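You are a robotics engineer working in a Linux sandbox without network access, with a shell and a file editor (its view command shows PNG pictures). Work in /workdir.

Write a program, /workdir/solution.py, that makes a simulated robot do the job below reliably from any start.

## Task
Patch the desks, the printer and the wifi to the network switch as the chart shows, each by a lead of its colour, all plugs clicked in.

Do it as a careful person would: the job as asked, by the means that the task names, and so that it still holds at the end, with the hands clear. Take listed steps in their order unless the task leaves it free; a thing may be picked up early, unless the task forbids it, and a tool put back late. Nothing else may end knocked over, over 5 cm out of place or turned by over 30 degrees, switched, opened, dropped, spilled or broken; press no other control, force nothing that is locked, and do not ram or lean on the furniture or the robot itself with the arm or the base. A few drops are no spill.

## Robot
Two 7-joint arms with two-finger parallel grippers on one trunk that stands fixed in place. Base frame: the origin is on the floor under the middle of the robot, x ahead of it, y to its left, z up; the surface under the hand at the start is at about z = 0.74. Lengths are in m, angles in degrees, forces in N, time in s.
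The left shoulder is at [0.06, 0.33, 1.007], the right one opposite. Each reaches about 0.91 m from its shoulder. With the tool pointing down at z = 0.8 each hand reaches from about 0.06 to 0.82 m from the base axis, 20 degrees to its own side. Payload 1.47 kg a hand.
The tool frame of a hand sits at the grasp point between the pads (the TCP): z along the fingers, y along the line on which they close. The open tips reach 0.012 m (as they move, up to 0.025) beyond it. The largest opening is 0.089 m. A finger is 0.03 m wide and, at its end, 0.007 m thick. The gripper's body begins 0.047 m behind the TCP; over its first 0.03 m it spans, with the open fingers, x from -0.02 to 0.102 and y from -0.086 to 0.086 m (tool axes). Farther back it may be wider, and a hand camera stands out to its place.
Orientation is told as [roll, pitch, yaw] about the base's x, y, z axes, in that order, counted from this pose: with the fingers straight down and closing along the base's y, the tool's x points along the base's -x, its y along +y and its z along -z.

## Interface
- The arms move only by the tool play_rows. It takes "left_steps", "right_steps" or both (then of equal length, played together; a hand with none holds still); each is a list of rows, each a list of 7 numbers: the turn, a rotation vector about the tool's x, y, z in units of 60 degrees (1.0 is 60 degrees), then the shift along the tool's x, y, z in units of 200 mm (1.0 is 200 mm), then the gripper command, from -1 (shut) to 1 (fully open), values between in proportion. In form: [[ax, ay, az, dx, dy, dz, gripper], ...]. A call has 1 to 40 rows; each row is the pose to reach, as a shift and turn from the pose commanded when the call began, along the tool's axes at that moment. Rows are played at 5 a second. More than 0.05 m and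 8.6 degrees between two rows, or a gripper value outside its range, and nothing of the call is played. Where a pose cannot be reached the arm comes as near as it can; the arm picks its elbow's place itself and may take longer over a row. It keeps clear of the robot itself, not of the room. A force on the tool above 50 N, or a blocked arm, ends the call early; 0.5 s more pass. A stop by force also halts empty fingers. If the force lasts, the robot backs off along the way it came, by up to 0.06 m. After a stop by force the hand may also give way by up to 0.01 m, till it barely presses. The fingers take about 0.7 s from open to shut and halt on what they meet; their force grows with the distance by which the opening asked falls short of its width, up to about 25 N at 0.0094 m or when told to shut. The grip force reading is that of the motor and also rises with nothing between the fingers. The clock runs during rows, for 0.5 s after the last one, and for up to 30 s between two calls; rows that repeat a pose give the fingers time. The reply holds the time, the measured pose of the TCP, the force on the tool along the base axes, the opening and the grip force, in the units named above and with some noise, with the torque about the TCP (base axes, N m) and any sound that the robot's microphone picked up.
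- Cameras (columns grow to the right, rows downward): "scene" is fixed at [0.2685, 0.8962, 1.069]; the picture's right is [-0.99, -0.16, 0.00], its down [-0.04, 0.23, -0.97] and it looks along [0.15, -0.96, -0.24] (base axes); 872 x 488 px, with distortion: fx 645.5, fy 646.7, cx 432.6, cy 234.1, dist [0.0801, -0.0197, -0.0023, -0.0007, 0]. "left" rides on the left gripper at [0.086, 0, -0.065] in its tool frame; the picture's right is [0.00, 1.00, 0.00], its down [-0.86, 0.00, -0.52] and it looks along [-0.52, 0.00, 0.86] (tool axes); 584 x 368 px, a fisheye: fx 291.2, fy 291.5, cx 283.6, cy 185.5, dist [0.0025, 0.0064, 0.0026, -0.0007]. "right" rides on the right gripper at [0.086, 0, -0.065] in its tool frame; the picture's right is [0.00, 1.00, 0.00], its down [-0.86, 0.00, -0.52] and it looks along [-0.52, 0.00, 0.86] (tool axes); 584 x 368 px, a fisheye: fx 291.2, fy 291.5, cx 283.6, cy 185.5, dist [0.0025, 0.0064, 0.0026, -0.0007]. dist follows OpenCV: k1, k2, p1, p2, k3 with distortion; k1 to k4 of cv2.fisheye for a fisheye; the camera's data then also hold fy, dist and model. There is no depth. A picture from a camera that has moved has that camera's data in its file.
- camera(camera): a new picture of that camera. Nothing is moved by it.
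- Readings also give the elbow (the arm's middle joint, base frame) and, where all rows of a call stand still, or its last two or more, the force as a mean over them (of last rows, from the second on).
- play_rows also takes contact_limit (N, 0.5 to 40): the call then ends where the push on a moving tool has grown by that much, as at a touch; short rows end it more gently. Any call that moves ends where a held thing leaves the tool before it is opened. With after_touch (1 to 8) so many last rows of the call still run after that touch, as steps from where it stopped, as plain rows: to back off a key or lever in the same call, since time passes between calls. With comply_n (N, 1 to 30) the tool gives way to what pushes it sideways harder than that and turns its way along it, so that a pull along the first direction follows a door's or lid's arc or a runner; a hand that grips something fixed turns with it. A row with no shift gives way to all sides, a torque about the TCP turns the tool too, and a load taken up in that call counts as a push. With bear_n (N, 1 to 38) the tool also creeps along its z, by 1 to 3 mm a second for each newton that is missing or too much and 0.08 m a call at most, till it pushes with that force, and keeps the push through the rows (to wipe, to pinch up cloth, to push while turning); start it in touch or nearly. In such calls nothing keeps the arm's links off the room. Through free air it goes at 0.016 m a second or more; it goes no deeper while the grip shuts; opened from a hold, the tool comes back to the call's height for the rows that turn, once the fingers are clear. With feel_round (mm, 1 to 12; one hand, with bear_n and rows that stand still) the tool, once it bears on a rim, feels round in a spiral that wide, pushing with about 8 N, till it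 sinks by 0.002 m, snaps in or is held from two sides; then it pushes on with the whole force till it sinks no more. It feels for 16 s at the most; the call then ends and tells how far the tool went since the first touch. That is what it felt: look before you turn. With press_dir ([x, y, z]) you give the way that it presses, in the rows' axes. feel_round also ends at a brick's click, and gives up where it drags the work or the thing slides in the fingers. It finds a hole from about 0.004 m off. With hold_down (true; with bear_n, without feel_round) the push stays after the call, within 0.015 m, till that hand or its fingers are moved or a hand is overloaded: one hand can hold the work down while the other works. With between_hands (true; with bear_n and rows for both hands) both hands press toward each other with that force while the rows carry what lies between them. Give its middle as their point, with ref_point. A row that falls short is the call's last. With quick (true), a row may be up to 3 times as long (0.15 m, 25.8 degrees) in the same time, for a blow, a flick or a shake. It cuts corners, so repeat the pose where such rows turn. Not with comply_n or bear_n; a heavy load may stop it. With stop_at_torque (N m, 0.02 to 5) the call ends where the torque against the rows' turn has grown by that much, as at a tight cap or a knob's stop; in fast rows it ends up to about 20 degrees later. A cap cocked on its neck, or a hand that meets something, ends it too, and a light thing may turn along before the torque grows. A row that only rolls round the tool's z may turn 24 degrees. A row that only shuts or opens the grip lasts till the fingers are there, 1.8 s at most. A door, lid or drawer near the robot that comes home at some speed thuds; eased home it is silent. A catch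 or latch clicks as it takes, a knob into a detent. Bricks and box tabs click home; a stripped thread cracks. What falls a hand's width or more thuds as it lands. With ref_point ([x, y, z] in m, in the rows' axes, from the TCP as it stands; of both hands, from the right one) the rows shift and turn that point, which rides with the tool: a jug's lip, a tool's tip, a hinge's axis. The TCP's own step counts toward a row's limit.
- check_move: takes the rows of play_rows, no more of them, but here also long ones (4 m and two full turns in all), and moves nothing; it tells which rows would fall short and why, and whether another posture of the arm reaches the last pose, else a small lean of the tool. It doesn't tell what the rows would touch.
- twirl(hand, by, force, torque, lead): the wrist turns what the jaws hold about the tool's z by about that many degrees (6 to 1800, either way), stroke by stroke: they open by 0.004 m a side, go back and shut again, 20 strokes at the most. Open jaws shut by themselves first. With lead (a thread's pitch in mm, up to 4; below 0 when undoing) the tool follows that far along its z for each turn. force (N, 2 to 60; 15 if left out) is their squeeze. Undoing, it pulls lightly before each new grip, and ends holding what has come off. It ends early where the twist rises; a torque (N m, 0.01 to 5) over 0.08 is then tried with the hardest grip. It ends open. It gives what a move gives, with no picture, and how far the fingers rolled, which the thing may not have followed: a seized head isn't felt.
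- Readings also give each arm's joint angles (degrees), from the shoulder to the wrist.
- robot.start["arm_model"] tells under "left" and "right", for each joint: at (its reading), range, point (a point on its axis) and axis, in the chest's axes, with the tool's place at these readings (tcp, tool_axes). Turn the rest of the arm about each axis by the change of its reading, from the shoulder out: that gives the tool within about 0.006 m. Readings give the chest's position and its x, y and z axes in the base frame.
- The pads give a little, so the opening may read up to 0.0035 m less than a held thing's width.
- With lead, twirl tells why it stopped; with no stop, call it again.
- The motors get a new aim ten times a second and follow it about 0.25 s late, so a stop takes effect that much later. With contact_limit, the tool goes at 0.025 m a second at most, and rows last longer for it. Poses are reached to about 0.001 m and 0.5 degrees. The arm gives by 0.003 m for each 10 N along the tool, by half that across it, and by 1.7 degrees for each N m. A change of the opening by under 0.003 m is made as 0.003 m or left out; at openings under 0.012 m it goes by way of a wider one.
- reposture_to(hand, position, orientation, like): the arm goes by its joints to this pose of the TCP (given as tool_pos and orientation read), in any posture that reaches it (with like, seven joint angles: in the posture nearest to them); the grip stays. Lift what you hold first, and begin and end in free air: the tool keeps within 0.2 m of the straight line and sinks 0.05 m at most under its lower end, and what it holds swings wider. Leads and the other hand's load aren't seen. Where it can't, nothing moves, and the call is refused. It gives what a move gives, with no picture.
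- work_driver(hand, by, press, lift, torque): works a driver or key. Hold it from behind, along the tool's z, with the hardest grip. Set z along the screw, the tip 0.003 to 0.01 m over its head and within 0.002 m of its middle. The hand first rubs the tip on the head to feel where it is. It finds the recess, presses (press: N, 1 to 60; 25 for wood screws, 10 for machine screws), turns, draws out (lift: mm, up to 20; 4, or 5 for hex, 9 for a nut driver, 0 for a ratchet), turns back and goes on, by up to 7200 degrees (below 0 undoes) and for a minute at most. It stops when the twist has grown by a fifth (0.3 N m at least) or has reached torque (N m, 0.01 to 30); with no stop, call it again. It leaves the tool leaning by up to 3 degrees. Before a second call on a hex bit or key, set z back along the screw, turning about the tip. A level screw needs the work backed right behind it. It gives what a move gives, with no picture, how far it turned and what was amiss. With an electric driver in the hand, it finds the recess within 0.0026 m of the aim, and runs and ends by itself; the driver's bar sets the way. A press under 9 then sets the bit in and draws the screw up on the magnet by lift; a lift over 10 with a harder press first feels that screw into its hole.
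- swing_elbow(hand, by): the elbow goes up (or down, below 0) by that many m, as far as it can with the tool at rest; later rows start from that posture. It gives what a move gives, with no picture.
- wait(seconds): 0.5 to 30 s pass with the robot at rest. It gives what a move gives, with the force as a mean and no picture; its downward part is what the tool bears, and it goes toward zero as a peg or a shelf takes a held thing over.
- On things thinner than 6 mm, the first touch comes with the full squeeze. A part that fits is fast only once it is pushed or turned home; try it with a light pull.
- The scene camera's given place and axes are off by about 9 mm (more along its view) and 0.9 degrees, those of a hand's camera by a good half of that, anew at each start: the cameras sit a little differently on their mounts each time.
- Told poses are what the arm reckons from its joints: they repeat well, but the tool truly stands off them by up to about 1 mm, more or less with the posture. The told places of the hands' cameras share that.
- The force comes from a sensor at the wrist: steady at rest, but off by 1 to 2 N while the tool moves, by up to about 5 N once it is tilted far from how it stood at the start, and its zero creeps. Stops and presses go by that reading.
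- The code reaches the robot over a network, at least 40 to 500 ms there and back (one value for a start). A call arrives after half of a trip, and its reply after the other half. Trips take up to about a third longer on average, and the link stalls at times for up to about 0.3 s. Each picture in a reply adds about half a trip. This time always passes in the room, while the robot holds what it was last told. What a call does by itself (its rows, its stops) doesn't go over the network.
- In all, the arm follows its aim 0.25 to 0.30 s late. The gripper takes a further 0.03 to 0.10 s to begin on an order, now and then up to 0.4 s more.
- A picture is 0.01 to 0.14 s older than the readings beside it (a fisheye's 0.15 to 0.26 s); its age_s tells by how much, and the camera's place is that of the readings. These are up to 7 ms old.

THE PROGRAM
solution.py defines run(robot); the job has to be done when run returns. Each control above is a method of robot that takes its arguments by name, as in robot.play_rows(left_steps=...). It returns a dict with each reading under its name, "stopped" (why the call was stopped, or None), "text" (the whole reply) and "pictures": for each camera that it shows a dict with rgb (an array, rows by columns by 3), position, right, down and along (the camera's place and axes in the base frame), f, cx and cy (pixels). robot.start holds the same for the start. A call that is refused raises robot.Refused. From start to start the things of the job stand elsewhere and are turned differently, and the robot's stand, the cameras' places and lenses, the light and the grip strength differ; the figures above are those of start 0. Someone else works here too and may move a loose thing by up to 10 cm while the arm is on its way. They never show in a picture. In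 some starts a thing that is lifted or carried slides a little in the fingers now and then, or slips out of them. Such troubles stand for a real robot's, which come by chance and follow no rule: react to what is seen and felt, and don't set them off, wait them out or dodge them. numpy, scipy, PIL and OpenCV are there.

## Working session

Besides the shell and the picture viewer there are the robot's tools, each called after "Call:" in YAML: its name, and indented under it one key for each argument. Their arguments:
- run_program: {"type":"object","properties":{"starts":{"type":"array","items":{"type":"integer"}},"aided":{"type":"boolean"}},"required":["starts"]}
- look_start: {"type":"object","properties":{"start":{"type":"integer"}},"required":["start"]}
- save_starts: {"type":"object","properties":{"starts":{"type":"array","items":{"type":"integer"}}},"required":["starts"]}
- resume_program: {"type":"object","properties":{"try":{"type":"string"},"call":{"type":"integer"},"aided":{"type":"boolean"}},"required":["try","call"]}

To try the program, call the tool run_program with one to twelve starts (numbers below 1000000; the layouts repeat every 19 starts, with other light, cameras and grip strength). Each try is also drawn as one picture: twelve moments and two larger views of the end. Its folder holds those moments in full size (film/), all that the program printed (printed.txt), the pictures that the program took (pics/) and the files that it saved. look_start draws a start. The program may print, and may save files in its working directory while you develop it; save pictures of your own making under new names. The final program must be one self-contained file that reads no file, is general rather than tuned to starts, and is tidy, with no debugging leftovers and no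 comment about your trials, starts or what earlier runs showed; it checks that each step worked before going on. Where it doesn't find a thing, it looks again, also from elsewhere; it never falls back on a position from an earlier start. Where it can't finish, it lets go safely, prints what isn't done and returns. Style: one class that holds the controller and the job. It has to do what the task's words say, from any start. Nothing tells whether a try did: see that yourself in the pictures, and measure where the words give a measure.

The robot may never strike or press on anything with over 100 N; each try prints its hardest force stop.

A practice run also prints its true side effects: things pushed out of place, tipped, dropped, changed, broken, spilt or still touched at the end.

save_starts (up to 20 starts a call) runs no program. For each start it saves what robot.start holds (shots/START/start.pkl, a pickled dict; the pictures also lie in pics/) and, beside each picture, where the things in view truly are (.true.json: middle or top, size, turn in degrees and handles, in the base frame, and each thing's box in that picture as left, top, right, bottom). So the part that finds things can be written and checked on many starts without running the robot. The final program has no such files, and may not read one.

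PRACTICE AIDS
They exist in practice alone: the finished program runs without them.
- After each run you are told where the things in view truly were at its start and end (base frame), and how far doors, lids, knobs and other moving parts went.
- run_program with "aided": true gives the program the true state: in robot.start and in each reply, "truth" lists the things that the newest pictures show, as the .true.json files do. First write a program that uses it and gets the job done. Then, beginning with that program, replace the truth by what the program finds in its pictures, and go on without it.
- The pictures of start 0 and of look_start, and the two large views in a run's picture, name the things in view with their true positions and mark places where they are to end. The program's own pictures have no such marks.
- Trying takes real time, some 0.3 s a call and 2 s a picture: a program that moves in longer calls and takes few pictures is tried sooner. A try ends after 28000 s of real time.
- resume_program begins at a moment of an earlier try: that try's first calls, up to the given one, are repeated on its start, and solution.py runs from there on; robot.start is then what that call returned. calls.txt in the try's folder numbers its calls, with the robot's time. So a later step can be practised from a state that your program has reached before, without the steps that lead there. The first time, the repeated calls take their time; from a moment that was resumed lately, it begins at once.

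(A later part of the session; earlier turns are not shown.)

```bash
cd /workdir && wc -l src/*.py && ls runs | tail -15 && cat build.sh && cat src/a_head.py
```

```text
   262 src/a_head.py
    62 src/b_chart.py
   452 src/c_leads.py
   193 src/d_plan.py
   802 src/e_job.py
   134 src/z_dev.py
  1905 total
030_start112
030_start95
030_start96
030_start97
031_start114
031_start117
031_start118
031_start119
031_start122
031_start124
031_start126
031_start127
031_start128
031_start130
031_start131
#!/bin/bash
# ./build.sh [final]
cd /workdir
cat src/[a-y]_*.py > tmp/final.py
if [ "$1" = final ]; then cp tmp/final.py solution.py; else cat tmp/final.py src/z_dev.py > solution.py; fi
cat tmp/final.py src/z_dev.py > tmp/dev.py
python3 -m py_compile solution.py && wc -l solution.py
"""Patch the panel to the network switch as the chart shows.

The hand cameras are calibrated on the two rows of ports and the chart is read.
Then, plug by plug, the bench is surveyed, the leads are traced, and a plug is
measured from close by, picked up and pushed home until it clicks. A plug that is
covered, out of reach or on its side is first moved to a clear spot.
"""
import contextlib
import functools
import itertools
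from types import SimpleNamespace

import cv2
import numpy as np
from scipy.ndimage import gaussian_filter1d, map_coordinates
from scipy.optimize import least_squares, linear_sum_assignment
from scipy.spatial.transform import Rotation

HANDS = ("left", "right")
SIDE = {"left": 1, "right": -1}
OTHER = {"left": "right", "right": "left"}
BOX_OF = {"left": "panel", "right": "switch"}
COLOURS = ("blue", "green", "yellow", "red")
UP = np.array([0.0, 0.0, 1.0])
AHEAD, _, HIGHER = np.eye(6)[:3]        # shifts of a pose

# The equipment. Lengths are in m, angles in degrees, forces in N.
TABLE_Z = 0.74
PORTS = 8
PORT_PITCH = 0.028
PORT_HEIGHT = 0.040                     # above the table
BOX_SIZE = (0.085, 0.25, 0.075)         # depth, width, height
TABLE_DEPTH = 0.35                      # from the front edge to the boxes
TABLE_END = 0.43                        # from the boxes' middle to the left
RACK = np.array([[-0.30, -0.70, 0.0], [-0.02, -0.45, 0.255]])   # corners, from the boxes' middle
BODY = np.array([0.025, 0.014, 0.012])  # a plug's coloured body: length, width, height
FLAT_WIDTH = 0.0134                     # the jaws read less than this on a plug that stands on edge
NOSE_TIP = 0.027                        # ahead of the body's middle
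BOOT_END = 0.022                        # behind it
SEATED_DEPTH = 0.0125                   # of the nose's tip in a port
CATCH_DEPTH = 0.0075                    # where the catch begins to resist
CORD_LENGTH = 0.42
CORD_STEP = 0.006                       # between the points of a traced cord

# The robot.
SHOULDER = np.array([0.06, 0.33, 1.007])
REACH = 0.625                           # of the wrist from the shoulder, the elbow still well bent
FOLDED = 0.17                           # the same with the elbow near its stop
FAR_TILT = 8                            # of a hand, back toward the robot, for a port beyond that
FULL_OPENING = 0.089
LOOK_OPENING = 0.014                    # the fingers hide least when nearly shut
TIP_LENGTH = 0.0245                     # from the TCP to the nearly shut finger tips
CAMERA_IN_TOOL = np.array([0.086, 0.0, -0.065])
ELBOW_UP = [0.0, 0.0, 0.0, 110.0, 0.0, 90.0, -130.0]     # joint angles
WRIST = 0.247                           # behind the TCP
WRIST_CRANK = 0.076                     # from the tool's axis toward the shoulder
SPREAD = 0.155                          # between the two plugs as the second is taken
LEAN = 20                               # of the first hand, away from the second
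SWING_Z = 0.82
CARRY_Z = 0.855
TRAVEL_Z = 0.90
HANGING_Z = 0.97                        # a lead held by both plugs is off the table
PARKING_Z = 1.06                        # over the file rack
GRIP_HEIGHT = TIP_LENGTH - 0.001        # over a plug's middle: the fingers pass over cords and seated plugs

# A plug's aim at a port: its nose's depth, left and up, and its roll and pitch.
INWARD = np.array([1.0, 0, 0, 0, 0])
SAG = np.array([0, 0, -0.43, 0, 170])   # of the arm under a push, for each m that it lags
SEARCH = np.array([(0, left * 0.002, up * 0.0025, roll * 5, pitch * 6) for left, up, roll, pitch in (
    (0, 0, 0, 0), (0, 1, 0, 0), (0, 0, 0, 1), (0, 0, 0, -1), (0, -1, 0, 0), (0, 2, 0, 0), (1, 0, 0, 0), (-1, 0, 0, 0),
    (0, -2, 0, 0), (0, 0, 1, 0), (0, 0, -1, 0), (0, 0, 0, 2), (0, 0, 0, -2), (0, 3, 0, 0),
    (1, 1, 0, 0), (-1, 1, 0, 0), (1, -1, 0, 0), (-1, -1, 0, 0))])


# ---------------------------------------------------------------- geometry

def tool_axes(roll=0.0, pitch=0.0, yaw=0.0):
    """The tool's axes, as columns, for an orientation as the robot tells it."""
    turn = Rotation.from_euler("xyz", [roll, pitch, yaw], degrees=True)
    return turn.as_matrix() @ np.diag([-1.0, 1.0, -1.0])


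def wrap(angle):
    return (angle + 180) % 360 - 180


def direction(heading):
    """The level unit vector of a heading."""
    return np.array([np.cos(np.radians(heading)), np.sin(np.radians(heading)), 0 * heading])


def heading_of(vector):
    return np.degrees(np.arctan2(vector[1], vector[0]))


def turned(pose, centre, angle):
    """A pose turned about the vertical through a centre."""
    offset = Rotation.from_euler("z", angle, degrees=True).apply([*(pose[:2] - centre[:2]), 0])
    return np.array([*(centre[:2] + offset[:2]), *pose[2:5], pose[5] + angle])


def at_height(pose, z):
    return np.array([*pose[:2], z, *pose[3:]])


def lattice(*axes):
    """All combinations of the values along each axis, one to a row."""
    return np.stack(np.meshgrid(*axes, indexing="ij"), -1).reshape(-1, len(axes))


def port_place(box, port, right=0.0, down=0.0):
    """A point on a box's face, counted from the middle of one of its ports."""
    across, down = np.broadcast_arrays((port - (PORTS - 1) / 2) * PORT_PITCH + right, down)
    return box[:3] - across[..., None] * direction(box[3] + 90) - down[..., None] * UP


def inside_box(box, points, margin=0.0):
    """Whether points lie in a box, given by the middle of its ports and its heading."""
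    offset = points - box[:3]
    depth, across = offset @ direction(box[3]), offset @ direction(box[3] + 90)
    return ((depth > -margin) & (depth < BOX_SIZE[0] + margin)
            & (np.abs(across) < BOX_SIZE[1] / 2 + margin)
            & (offset[..., 2] < BOX_SIZE[2] - PORT_HEIGHT + margin))


# ---------------------------------------------------------------- cameras

def make_view(picture, mount=None):
    """A hand camera's picture, its place corrected by the mount's shift and turn."""
    left, _, right = np.linalg.svd(np.array([picture[k] for k in ("right", "down", "along")]).T)
    view = SimpleNamespace(
        rgb=np.asarray(picture["rgb"], np.float32), told_axes=left @ right,
        told_centre=np.array(picture["position"], float), dist=np.array(picture["dist"]),
        focal=np.array([picture["f"], picture["fy"]]),
        middle=np.array([picture["cx"], picture["cy"]]))
    return remount(view, np.zeros(6) if mount is None else mount)


def remount(view, mount):
    view.centre = view.told_centre + view.told_axes @ mount[:3]
    view.axes = view.told_axes @ Rotation.from_rotvec(mount[3:]).as_matrix()
    return view


def project(view, points):
    """The fisheye pixels of points in the base frame."""
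    local = (points - view.centre) @ view.axes
    radius = np.hypot(local[..., 0], local[..., 1])
    angle = np.arctan2(radius, local[..., 2])
    bent = angle * np.polyval([*view.dist[::-1], 1.0], angle * angle)
    return local[..., :2] * (bent / np.maximum(radius, 1e-9))[..., None] * view.focal + view.middle


def lookup(image, pixels):
    """An image's values at any array of (column, row) places; zero outside it."""
    flat = pixels.reshape(-1, 2).astype(np.float32)
    padded = np.pad(flat, ((0, -len(flat) % 1024), (0, 0))).reshape(-1, 1024, 2)
    values = cv2.remap(image, padded, None, cv2.INTER_LINEAR)
    return values.reshape(-1, *image.shape[2:])[:len(flat)].reshape(pixels.shape[:-1] + image.shape[2:])


def brightness(view, points):
    """The picture's red and green at points; blue would drown the switch's print."""
    return lookup(view.rgb, project(view, points))[..., :2].mean(-1)


# ---------------------------------------------------------------- ports

def port_template(kind, cell, blur):
    """A port: dark on the white panel, a bright frame on the dark switch."""
    fine = 8
    across, up = (np.abs(np.arange(-n * fine - fine // 2, n * fine + fine // 2) + 0.5) * cell / fine
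                  for n in (round(0.011 / cell), round(0.009 / cell)))
    outside = np.maximum(across[None] - 0.007, up[:, None] - 0.005)
    if kind == "panel":
        shades = np.where(outside < 0, 0.0, 1.0)
    else:
        shades = np.select([outside < -0.0003, outside < 0.0005], [0.25, 1.0], 0.0)
    shades = cv2.resize(shades.astype(np.float32), None, fx=1 / fine, fy=1 / fine,
                        interpolation=cv2.INTER_AREA)
    return cv2.GaussianBlur(shades, (0, 0), blur / cell)


def find_box(view, kind):
    """Search a picture for a row of ports; give the match and the box's rough place."""
    cell, level = 0.001, TABLE_Z + PORT_HEIGHT
    ys, zs = view.centre[1] + 0.4 - cell * np.arange(800), level + 0.02 - cell * np.arange(40)
    grid_y, grid_z = np.meshgrid(ys, zs)
    step = round(PORT_PITCH / cell)
    best = (-1.0, None)
    for x in np.arange(view.centre[0] + 0.12, view.centre[0] + 0.5, 0.008):
        face = brightness(view, np.stack([np.full_like(grid_y, x), grid_y, grid_z], -1))
        template = port_template(kind, cell, np.hypot(x - view.centre[0], view.centre[2] - level) / view.focal[0])
        match = cv2.dilate(cv2.matchTemplate(face, template, cv2.TM_CCOEFF_NORMED), np.ones((5, 3), np.uint8))
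        width = match.shape[1] - (PORTS - 1) * step
        comb = sum(match[:, k * step:k * step + width] for k in range(PORTS)) / PORTS
        row, column = np.unravel_index(comb.argmax(), comb.shape)
        if comb[row, column] > best[0]:
            y = ys[column + template.shape[1] // 2] - (PORTS - 1) / 2 * PORT_PITCH
            ray = np.array([x, y, zs[row + template.shape[0] // 2]]) - view.centre
            best = (comb[row, column], np.append(view.centre + ray * (level - view.centre[2]) / ray[2], 0.0))
    return best


def measure_ports(view, box, kind, search):
    """The pixels of the ports that a picture shows well, near where they are expected."""
    cell = 0.0004
    right, down = (cell * np.arange(-n, n + 1) for n in (round((h + search) / cell) for h in (0.011, 0.009)))
    found = []
    for port in range(PORTS):
        place = port_place(box, port)
        pixel, sight = project(view, place), place - view.centre
        distance = np.linalg.norm(sight)
        if np.any(np.abs(pixel - view.middle) > view.middle - 20) or sight @ direction(box[3]) < 0.45 * distance:
            continue
        face = brightness(view, port_place(box, port, right[None], down[:, None]))
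        match = cv2.matchTemplate(face, port_template(kind, cell, distance / view.focal[0]), cv2.TM_CCOEFF_NORMED)
        row, column = np.unravel_index(match.argmax(), match.shape)
        if match[row, column] < (0.9 if kind == "panel" else 0.6) \
                or not (0 < row < match.shape[0] - 1 and 0 < column < match.shape[1] - 1):
            continue
        shift = []
        for line, k in ((match[row], column), (match[:, column], row)):
            before, peak, after = line[k - 1:k + 2]
            shift.append(cell * (k - (len(line) - 1) / 2 + 0.5 * (before - after) / min(before - 2 * peak + after, -1e-9)))
        found.append((port, project(view, port_place(box, port, *shift))))
    return found


def calibrate(views, boxes, mounts):
    """Fit the boxes' places and the cameras' mounts to the ports in the views.

    Gives the boxes, the mounts and how many ports of each box agree with the fit.
    """
    def unpack(values):
        return dict(zip(boxes, values[:8].reshape(2, 4))), dict(zip(HANDS, values[8:].reshape(2, 6)))

    def misses(values):
        placed, mounted = unpack(values)
        return [project(remount(view, mounted[view.hand]), port_place(placed[kind], ports)) - pixels
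                for view, kind, ports, pixels in seen]

    def residuals(values):
        miss = np.concatenate([np.zeros((0, 2)), *misses(values)]).ravel()
        return np.concatenate([
            miss / (1 + (miss / (search * 250)) ** 2) ** 0.25,
            (values[8:].reshape(2, 6) / np.repeat([0.004, 0.007], 3)).ravel(),
            (values[[2, 6]] - TABLE_Z - PORT_HEIGHT) / 0.0001, values[[3, 7]] / 0.3])

    values = np.concatenate([*boxes.values(), *mounts.values()])
    for search in (0.012, 0.008, 0.004):
        placed, mounted = unpack(values)
        seen = []
        for view, kind in itertools.product(views, boxes):
            found = measure_ports(remount(view, mounted[view.hand]), placed[kind], kind, search)
            if len(found) >= 3:
                seen.append((view, kind, *map(np.array, zip(*found))))
        values = least_squares(residuals, values, x_scale="jac").x
    agreed = dict.fromkeys(boxes, 0)
    for (_, kind, _, _), miss in zip(seen, misses(values)):
        agreed[kind] += int(np.sum(np.linalg.norm(miss, axis=1) < 2.0))
    return (*unpack(values), agreed)
```

```bash
cd /workdir && sed -n 1,420p src/e_job.py
```

```text
# ---------------------------------------------------------------- the controller and the job

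class Patcher:
    """Moves the two arms and patches the leads.

    A tool pose is x, y, z, roll, pitch and yaw; its yaw counts on past half a turn.
    """

    def __init__(self, robot):
        self.robot, self.reply, self.sounds = robot, robot.start, ""
        self.pose = {hand: np.zeros(6) for hand in HANDS}
        self.pose = {hand: self.measured(hand) for hand in HANDS}
        self.opening = dict.fromkeys(HANDS, LOOK_OPENING)
        self.mounts = {hand: np.zeros(6) for hand in HANDS}
        self.boxes, self.middle, self.labels, self.jobs = {}, None, {}, []
        self.tried = []         # places of earlier grasps that did not patch a lead
        self.moves = []         # the colours and parts of the leads moved since one was patched
        self.patience = 6       # how many more swings may be spent on undoing weaves
        self.in_hand = None     # where the lead that is being worked on was last laid

    # ------------------------------------------------------------ moving

    def measured(self, hand):
        pose = np.array([*self.reply[f"{hand}_tool_pos"], *self.reply[f"{hand}_orientation"]], float)
        pose[5] = self.pose[hand][5] + wrap(pose[5] - self.pose[hand][5])
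        return pose

    def force(self, hand):
        return np.array(self.reply[f"{hand}_ft_force"], float)

    def width(self, hand):
        return self.reply[f"{hand}_opening"]

    def row(self, hand, pose):
        axes = tool_axes(*self.pose[hand][3:])
        turn = Rotation.from_matrix(axes.T @ tool_axes(*pose[3:])).as_rotvec(degrees=True)
        shift = axes.T @ (pose[:3] - self.pose[hand][:3])
        return [*map(float, turn / 60), *map(float, shift / 0.2), 2 * self.opening[hand] / FULL_OPENING - 1]

    def move(self, routes, step=0.045, hold=1, pressing=False, **limits):
        """Take the hands through their poses in straight lines; false if they were stopped or fell short.

        Unless a hand is pressing, and so stands off its aim, its pose is then read anew.
        """
        stops = np.array([[self.pose[hand], *route, *route[-1:] * (max(map(len, routes.values())) - len(route))]
                          for hand, route in routes.items()]).swapaxes(0, 1)
        path = []
        for start, end in itertools.pairwise(stops):
            count = np.linalg.norm((end - start).reshape(-1, 2, 3), axis=-1) / [step, min(600 * step, 8)]
            path += list(np.linspace(start, end, int(np.ceil(max(count.max(), 1))) + 1)[1:])
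        path = np.array(path + path[-1:] * hold)
        self.sounds = ""
        for first in range(0, len(path), 20):
            parts = dict(zip(routes, path[first:first + 20].swapaxes(0, 1)))
            self.reply = self.robot.play_rows(
                **{f"{hand}_steps": [self.row(hand, pose) for pose in part] for hand, part in parts.items()}, **limits)
            self.sounds += " ".join(line for line in self.reply["text"].splitlines() if "heard" in line)
            for hand, part in parts.items():
                self.pose[hand] = part[-1]
            stopped = self.reply["stopped"] or "out of reach" in self.reply["text"]
            if stopped:
                break
        if stopped or not pressing:
            self.pose.update({hand: self.measured(hand) for hand in routes})
        return not stopped

    def go(self, hand, *route, **options):
        return self.move({hand: route}, **options)

    def travel(self, poses, **options):
        """Take the hands through free air, over the file rack if it is in the way; after a stop, up."""
        lines = {hand: np.linspace(self.pose[hand], pose, 16) for hand, pose in poses.items()}
        blocked = [k for k, pose in enumerate(lines.get("right", [])) if self.middle is not None and self.in_rack(pose)]
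        stops = [max(blocked[0] - 1, 0), min(blocked[-1] + 1, 15)] if blocked else []
        routes = {hand: [*(at_height(pose, PARKING_Z) if hand == "right" else pose for pose in line[stops]), line[-1]]
                  for hand, line in lines.items()}
        arrived = self.move(routes, **options)
        if self.reply["stopped"]:
            self.move({hand: [self.pose[hand] + 0.05 * HIGHER] for hand in poses}, step=0.01)
        elbow = self.reply["right_elbow"]
        if self.middle is not None and elbow[1] < self.middle[1] + RACK[1, 1] + 0.05 and elbow[2] < PARKING_Z + 0.1:
            with contextlib.suppress(self.robot.Refused):
                self.reply = self.robot.swing_elbow(hand="right", by=0.15)
        return arrived

    def grip(self, hand, opening):
        self.opening[hand] = opening
        self.go(hand, self.pose[hand], hold=0, pressing=True)

    def holding(self, hand):
        return self.opening[hand] == 0 and self.width(hand) > 0.002

    def carry(self, routes):
        """Move gently among the leads; if something catches, go a little back and give false."""
        for poses in zip(*routes.values()):
            starts = dict(self.pose)
            if not self.move({hand: [pose] for hand, pose in zip(routes, poses)}, step=0.02, hold=0, contact_limit=4):
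                backs = {hand: starts[hand] - self.pose[hand] for hand in routes}
                self.move({hand: [self.pose[hand] + back * 0.02 / max(np.linalg.norm(back[:3]), 0.02)]
                           for hand, back in backs.items()}, step=0.01, hold=0)
                return False
        return True

    def hoist(self, poses, height):
        """Carry the hands to a height over these poses, both nearer to the shoulder of an arm that would not reach."""
        poses, shift = {hand: at_height(pose, height) for hand, pose in poses.items()}, np.zeros(6)
        for hand, pose in poses.items():
            while stretch(hand, pose + shift) > REACH:
                shift[:3] += 0.005 * direction(heading_of(SHOULDER * [1, SIDE[hand], 1] - pose[:3]))
        return self.carry({hand: [pose + shift] for hand, pose in poses.items()})

    def rise(self, hand):
        """Take the empty hand up out of the leads, trying to each side if a cord clings to it."""
        for aside in (0, 90, -90, 180):
            if self.carry({hand: [at_height(self.pose[hand], max(self.pose[hand][2], CARRY_Z))]}):
                return
            pose = self.pose[hand] + [*(0.02 * direction(aside)), 0, 0, 0]
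            if self.gripper_clear(pose):
                self.carry({hand: [pose]})

    def lower(self, hand, pose):
        """Go gently down to a pose, or till something is touched and then a little back."""
        route = [at_height(pose, min(pose[2] + above, self.pose[hand][2])) for above in (0.008, 0.0055, 0.0035, 0.0017)]
        if not self.go(hand, *route, pose, step=0.004, hold=0, contact_limit=3):
            self.go(hand, self.pose[hand] + 0.0008 * HIGHER, hold=0)

    def parking(self, hand):
        return np.array([0.36, SIDE[hand] * 0.42, PARKING_Z, 0, 0, SIDE[hand] * 60])

    def park(self):
        """Take both hands aside and raise the elbows, which creep outward as the arms work."""
        self.move({hand: [at_height(self.pose[hand], max(self.pose[hand][2], TRAVEL_Z))] for hand in HANDS}, hold=0)
        if not any(self.travel({hand: self.parking(hand) for hand in HANDS}) for _ in range(3)):
            return
        for hand in HANDS:
            if np.abs(np.array(self.reply[f"{hand}_joint angles"])[[2, 4]]).max() > 15:
                pose = [*map(float, self.parking(hand))]
                with contextlib.suppress(self.robot.Refused):
                    self.reply = self.robot.reposture_to(hand=hand, position=pose[:3], orientation=pose[3:], like=ELBOW_UP)
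                self.pose[hand] = self.measured(hand)

    def in_rack(self, pose):
        points = gripper_at(pose) - self.middle
        return np.all((points > RACK[0]) & (points < RACK[1]), axis=1).any()

    def gripper_clear(self, pose, margin=0.003):
        """Whether the gripper keeps off the boxes and the file rack at a pose."""
        return not (self.in_rack(pose) or any(inside_box(box, gripper_at(pose), margin).any() for box in self.boxes.values()))

    def can_stand(self, hand, pose):
        """Whether a hand can go to a pose, beside the other one if that is holding a plug."""
        return (reaches(hand, pose) and self.gripper_clear(pose)
                and (not self.holding(OTHER[hand]) or hands_apart(hand, pose, self.pose[OTHER[hand]])))

    # ------------------------------------------------------------ looking

    def look(self, hand):
        view = make_view(self.robot.camera(camera=hand)["pictures"][hand], self.mounts[hand])
        view.hand, view.opening = hand, self.width(hand)
        return view

    def look_at_leads(self, hand):
        return add_layers(self.look(hand), self.boxes, self.middle, self.measured(hand))

    def camera_pose(self, centre, pitch, yaw=0.0):
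        """The tool pose that puts the hand's camera at a place."""
        return np.array([*(centre - tool_axes(0, pitch, yaw) @ CAMERA_IN_TOOL), 0, pitch, yaw])

    def find_boxes(self):
        """Find the panel and the switch, calibrate the cameras on them and note their labels."""
        for back, aside in ((0, 0), (0.06, 0.08), (0.06, -0.08), (0.12, 0)):
            self.move({hand: [[0.42 - back, 0.04 + aside + SIDE[hand] * 0.16, 0.96, 0, -30, 0]] for hand in HANDS}, hold=2)
            views = [self.look(hand) for hand in HANDS]
            matches, boxes = zip(*[find_box(view, BOX_OF[view.hand]) for view in views])
            if matches[0] < 0.7 or matches[1] < 0.4 or boxes[0][1] - boxes[1][1] < 0.9 * BOX_SIZE[1]:
                continue
            boxes = dict(zip(HANDS, boxes))
            for distance, pitch, yaw in ((0.20, -30, 0), (0.19, -25, 22), (0.19, -25, -15), (0.19, -5, 0)):
                sight = tool_axes(0, pitch - 20, yaw)[:, 2]
                self.move({hand: [self.camera_pose(boxes[hand][:3] - distance * sight, pitch, yaw)] for hand in HANDS}, hold=2)
                views += [self.look(hand) for hand in HANDS]
                if len(views) == 4:
                    boxes = {view.hand: find_box(view, BOX_OF[view.hand])[1] for view in views[2:]}
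            boxes, mounts, agreed = calibrate(views, {BOX_OF[hand]: boxes[hand] for hand in HANDS}, self.mounts)
            if min(agreed.values()) >= 2 * PORTS:
                self.boxes, self.mounts = boxes, mounts
                self.middle = (boxes["panel"][:3] + boxes["switch"][:3]) / 2 - PORT_HEIGHT * UP
                for hand, kind in BOX_OF.items():
                    close = [remount(view, mounts[hand]) for view in views[2:] if view.hand == hand]
                    self.labels[kind] = port_labels(close, boxes[kind], kind)
                return True
        return False

    def find_jobs(self):
        """Read the chart behind the boxes until two pictures agree."""
        readings = []
        for hand, aside, height, pitch in (("left", 0, 0.35, -54), ("left", 0.03, 0.34, -58), ("left", -0.03, 0.37, -50),
                                           ("right", 0, 0.35, -54), ("right", -0.03, 0.34, -58), ("right", 0.03, 0.37, -50)):
            self.travel({OTHER[hand]: self.parking(OTHER[hand])})
            self.travel({hand: np.array([*(self.middle + [-0.10, aside, height]), 0, pitch, 0])}, hold=2)
            jobs = read_chart(self.look(hand), self.middle, self.labels)
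            if jobs and jobs in readings:
                self.jobs = jobs
                break
            readings.append(jobs)
        return bool(self.jobs)

    def map_from(self, views):
        arcs = [self.arc(job) for job in self.jobs if len(job.seated) == 2]
        return map_bench(views, self.middle, arcs)

    def survey(self, attempt):
        """Map the leads from ten places over the bench, which shift from one attempt to the next."""
        shift = 0.02 * min(attempt, 1) * direction(135 * attempt) - [0.01, 0.01, 0] * np.sign([attempt] * 3)
        self.opening = dict.fromkeys(HANDS, LOOK_OPENING)
        self.park()
        views = []
        for x, y, pitch in ((-0.07, 0.35, 13), (-0.20, 0.25, -6), (-0.13, 0.13, 20), (-0.34, 0.13, 6), (-0.29, 0.31, 10)):
            poses = {}
            for hand in HANDS:
                for nearer in np.arange(0, 0.3, 0.01):
                    centre = self.middle + (shift + [x - nearer, y + nearer / 4, 0.29]) * [1, SIDE[hand], 1]
                    bearing = SIDE[hand] * heading_of(centre + [0.08, 0, 0] - SHOULDER * [1, SIDE[hand], 1])
                    poses[hand] = self.camera_pose(centre, pitch, SIDE[hand] * max(bearing + 12, 0))
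                    if stretch(hand, poses[hand]) < REACH:
                        break
            self.travel(poses, hold=2)
            views += [self.look_at_leads(hand) for hand in HANDS]
        return self.map_from(views)

    def look_round(self, hand, pose):
        """Map the surroundings of a grasp with one hand's camera."""
        poses = [self.camera_pose(np.array([*(pose[:2] + 0.085 * direction(pose[5] + side)[:2]), TABLE_Z + 0.23]), 0, pose[5])
                 - [*(0.04 * direction(pose[5])), 0, 0, 0] for side in (0, 60, 120, 180, -120, -60)]
        poses = [at_height(pose, TRAVEL_Z), *filter(functools.partial(self.can_stand, hand), poses)]
        views = []
        for k in np.unique(np.linspace(0, len(poses) - 1, 4).round().astype(int)):
            self.travel({hand: poses[k]}, hold=2)
            views.append(self.look_at_leads(hand))
        return self.map_from(views)

    def port(self, job, kind):
        return port_place(self.boxes[kind], job.ports[kind])

    def arc(self, job):
        return arc_outline([self.port(job, kind) for kind in self.boxes])

    def seated_pose(self, job, kind):
        heading = self.boxes[kind][3]
        return np.array([*(self.port(job, kind) - (NOSE_TIP - SEATED_DEPTH) * direction(heading)), 0, 0, heading])

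    def seated_poses(self, colour):
        return [self.seated_pose(job, kind) for job in self.jobs if job.colour == colour for kind in job.seated]

    def check_seated(self, bench):
        """Reopen the ports that are seen to have lost their plugs."""
        for job in self.jobs:
            for kind in list(job.seated):
                body = self.seated_pose(job, kind)[:3] + lattice([-0.008, -0.004, 0.0], [-0.003, 0.003], [0.0])
                sights = [colours_at(view, body) for view in bench.views if len(steep_part(view, body))]
                shown = [colours.sum(-1).mean() for colours, seen in sights if seen.all()]
                if len(shown) >= 2 and np.median(shown) < 0.25:
                    job.seated.remove(kind)

    def find_leads(self, bench):
        """The leads that are still to be patched; one that is seated at one end has its job."""
        leads = []
        for colour in range(len(COLOURS)):
            jobs = [job for job in self.jobs if job.colour == colour and len(job.seated) < 2]
            if not jobs:
                continue
            count = sum(2 - len(job.seated) for job in jobs)
            plugs = find_plugs(bench, colour, count, self.seated_poses(colour))
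            anchors = [SimpleNamespace(colour=colour, pose=self.seated_pose(job, *job.seated), job=job) for job in jobs if job.seated]
            found = []
            for plug, other, sure in pair_plugs(bench, anchors + plugs, sum(plug.score > 0.45 for plug in plugs) == count):
                lead = make_lead(plug, other, sure)
                if hasattr(plug, "job"):
                    lead.job, lead.plugs = plug.job, {hand: other for hand in HANDS if BOX_OF[hand] not in plug.job.seated}
                if not hasattr(other, "job"):
                    found.append(lead)
            while len(found) < len(jobs) and not anchors and (ends := find_half(bench, plugs, found) or find_stray(bench, colour, found)):
                found.append(make_lead(*ends, False))
            leads += found
        return leads

    # ------------------------------------------------------------ planning

    def ill_luck(self, pose):
        return 0.6 * sum(np.linalg.norm(pose[:2] - place) < 0.012 for place in self.tried)

    def stances(self, hand, place, heading, tilt=0):
        """The half turns and poses with which a hand can close on a thing lying along a heading."""
        for flip in (0, SIDE[hand] * 180):
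            pose = np.array([*place, 0, tilt if flip else -tilt, wrap(heading) + flip])
            if self.can_stand(hand, pose):
                yield flip, pose

    def plan_grasp(self, bench, hand, plug, job, daring=1):
        """A hand's best grasp on a plug, or none if the fingers have no room."""
        tilt = 0 if stretch(hand, self.seated_pose(job, BOX_OF[hand]) + [0, 0, GRIP_HEIGHT, 0, 0, 0]) < REACH else FAR_TILT
        grasps = []
        for back, back_cost in ((0.0085, 0), (0.0045, 0.15), (0.0125, 0.1)):
            place = plug.pose[:3] - back * direction(plug.pose[5]) + GRIP_HEIGHT * UP
            for (flip, pose), (opening, opening_cost) in itertools.product(
                    self.stances(hand, place, plug.pose[5], tilt), ((0.028, 0), (0.023, 0.1), (0.019, 0.3))):
                risk = clutter(bench, pose, opening, BODY[1]) / 150 + self.ill_luck(pose)
                if risk < daring:
                    grasps.append(SimpleNamespace(hand=hand, plug=plug, flip=flip, pose=pose, opening=opening, back=back, pitch=tilt,
                                                  cost=risk + back_cost + opening_cost + 0.4 * bool(flip)))
        return min(grasps, key=lambda grasp: grasp.cost, default=None)

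    def plan_swing(self, first, second, bend):
        """The route that takes the first plug up and aside, its hand leaning out of the second one's way if it can."""
        hand, side = first.hand, SIDE[first.hand]
        route = [at_height(first.pose, SWING_Z) + [*(0.012 * direction(heading_of(bend - first.pose[:2]))), 0, 0, 0]]
        coming = 0.8 * at_height(second.pose, TRAVEL_Z) + 0.2 * self.parking(second.hand)
        for angle in range(0, 91, 5):
            route.append(turned(route[0], bend, side * angle) - [0, 0, 0, 0, 0, 0.5 * side * angle])
            if route[-1][0] < self.middle[0] - TABLE_DEPTH + 0.01 or not self.can_stand(hand, route[-1]):
                return None
            for lean in (LEAN, LEAN / 2, 0):
                end = leaning(route[-1], first, lean)
                if (np.linalg.norm(end[:2] - second.pose[:2]) > SPREAD + 0.002 * (LEAN - lean) and self.can_stand(hand, end)
                        and all(hands_apart(second.hand, pose, end, 0.035) for pose in (second.pose, coming))):
                    return [route[0], route[len(route) // 2], end]
        return None

    def plan_pickup(self, bench, lead):
        """A grasp on each loose plug, and the first plug's swing."""
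        job = self.job_for(lead)
        if lead.job:
            grasp = self.plan_grasp(bench, *next(iter(lead.plugs.items())), job)
            return grasp and SimpleNamespace(grasps=[grasp], swing=[], cost=grasp.cost)
        if not lead.sure or min(plan_at(bench, bench.off_arcs, plug.pose) for plug in lead.plugs.values()) < 0.01:
            return None
        plans = []
        for hand, plug in lead.plugs.items():
            other = lead.plugs[OTHER[hand]]
            first = self.plan_grasp(bench, hand, plug, job)
            second = first and self.plan_grasp(without(bench, [plug]), OTHER[hand], other, job)
            swing = second and self.plan_swing(first, second, lead.bend)
            if swing:
                cost = (first.cost + second.cost + 2 * np.linalg.norm((swing[-1] - swing[0])[:2])
                        + 2 * underneath(crossings(bench, plug, other, -8)))
                plans.append(SimpleNamespace(grasps=[first, second], swing=swing, cost=cost))
        return min(plans, key=lambda plan: plan.cost, default=None)

    def holds_at(self, bench, place, heading, opening, core, index, cost):
        """Either hand's holds on a thing as wide as this core; among the patched leads they cost more."""
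        for hand in HANDS:
            for flip, pose in self.stances(hand, place, heading):
                risk = (clutter(bench, pose, opening, core) / 120 + self.ill_luck(pose)
                        + 60 * max(0.025 - plan_at(bench, bench.off_arcs, pose), 0))
                yield SimpleNamespace(hand=hand, pose=pose, opening=opening, core=core, index=index,
                                      cost=cost + risk + 0.3 * bool(flip) - 0.5 * SIDE[hand] * pose[1])

    def cord_holds(self, bench, colour, cord, indices):
        """The holds on a cord at those of these points where it is seen on the table."""
        heights = cord_heights(bench, colour, cord)
        for k in indices:
            if np.isnan(heights[k]) or cord[k, 0] < bench.edge:
                continue
            heading = heading_of(cord[k - 2] - cord[k + 2])
            bend = abs(wrap(heading_of(cord[k - 3] - cord[k]) - heading_of(cord[k] - cord[k + 3])))
            for opening, aside in ((0.02, 0), (0.014, 0), (0.014, 0.0025), (0.014, -0.0025)):
                place = [*cord[k], max(heights[k] - 0.005, TABLE_Z - 0.001) + TIP_LENGTH] + aside * direction(heading + 90)
                yield from self.holds_at(bench, place, heading, opening, 0.008, k, bend / 60 + 30 * (0.01 - opening / 2 + abs(aside)))

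    def plug_holds(self, bench, plug):
        """The holds on the body of a plug that is well seen."""
        for ahead in (0, 0.008, 0.016, -0.008, -0.016) if plug.score > 0.45 else ():
            place = plug.pose[:3] + ahead * direction(plug.pose[5]) + GRIP_HEIGHT * UP
            yield from self.holds_at(bench, place, plug.pose[5], 0.022, 0.016, -1, 0.9 + 15 * abs(ahead))

    def awkwardness(self, plugs, bend):
        """How ill plugs at these poses would lie for the two hands, with some allowance for their lying otherwise."""
        cost, detour, grasps = 0.0, 2.5, []
        for hand, plug in plugs.items():
            place, side = np.array([*plug[:2], TABLE_Z + BODY[2] / 2 + GRIP_HEIGHT]), SIDE[hand]
            away, askew = np.linalg.norm(plug[:2] - self.middle[:2] - [-0.22, side * 0.12]), abs(wrap(plug[5] - side * 30))
            detour += 8 * max(away - 0.1, 0) + max(askew - 30, 0) / 35
            stance = next(self.stances(hand, place, plug[5]), None)
            if stance:
                grasps.append(SimpleNamespace(hand=hand, flip=stance[0], pose=stance[1]))
                cost += 0.4 * bool(stance[0]) + 0.8 * (not reaches(hand, stance[1] + [0.015, -side * 0.02, 0, 0, 0, -side * 15]))
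            else:
                cost += 1.5 + 3 * away
        orders = sum(bool(self.plan_swing(*order, bend)) for order in (grasps, grasps[::-1])) if len(grasps) == 2 else 0
        return cost + [detour, 0.3, 0][orders]

    def leg_holds(self, bench, lead, part):
        """The holds by which a plug can be swung: on its leg alone, the upper one of crossed legs.

        The leg may run among the patched cords only if the bend lies there.
        """
        plug, other = lead.plugs[part], lead.plugs[OTHER[part]]
        covered = plan_at(bench, bench.off_arcs, np.vstack([plug.pose[:2], plug.cord])) == 0
        trapped = covered[-4:].any()
        pinned = 2 * underneath(crossings(bench, plug, other, -8)) + 8 * covered[:1 if trapped else None].any()
        for hold in [*self.plug_holds(bench, plug), *self.cord_holds(bench, lead.colour, plug.cord, range(3, 20, 2))]:
            doubled = (hold.index > 0 and hold.pose[2] < TABLE_Z + TIP_LENGTH + 0.008
                       and np.linalg.norm(other.cord - hold.pose[:2], axis=1).min() < 0.006)
            hold.cost += np.interp(hold.index, [1, 13, 19], [0.1, 1.3, 3]) + 3 * doubled + pinned
            if trapped or not covered[hold.index + 1:].any():
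                yield hold

    def best_holds(self, bench, lead, part):
        """The best hold of each kind by a lead's bend, or at one of its plugs."""
        if part == "bend":
            holds = list(self.cord_holds(bench, lead.colour, lead.cord, range(21, len(lead.cord) - 21, 2)))
            for hold in holds:
                hold.index -= len(lead.cord) // 2
                hold.cost += 0.05 * abs(hold.index)
        else:
            holds = list(self.leg_holds(bench, lead, part))
        holds.sort(key=lambda hold: -hold.cost)
        return [*{(hold.hand, hold.pose[5] // 60, hold.index < 0): hold for hold in holds}.values()]
```

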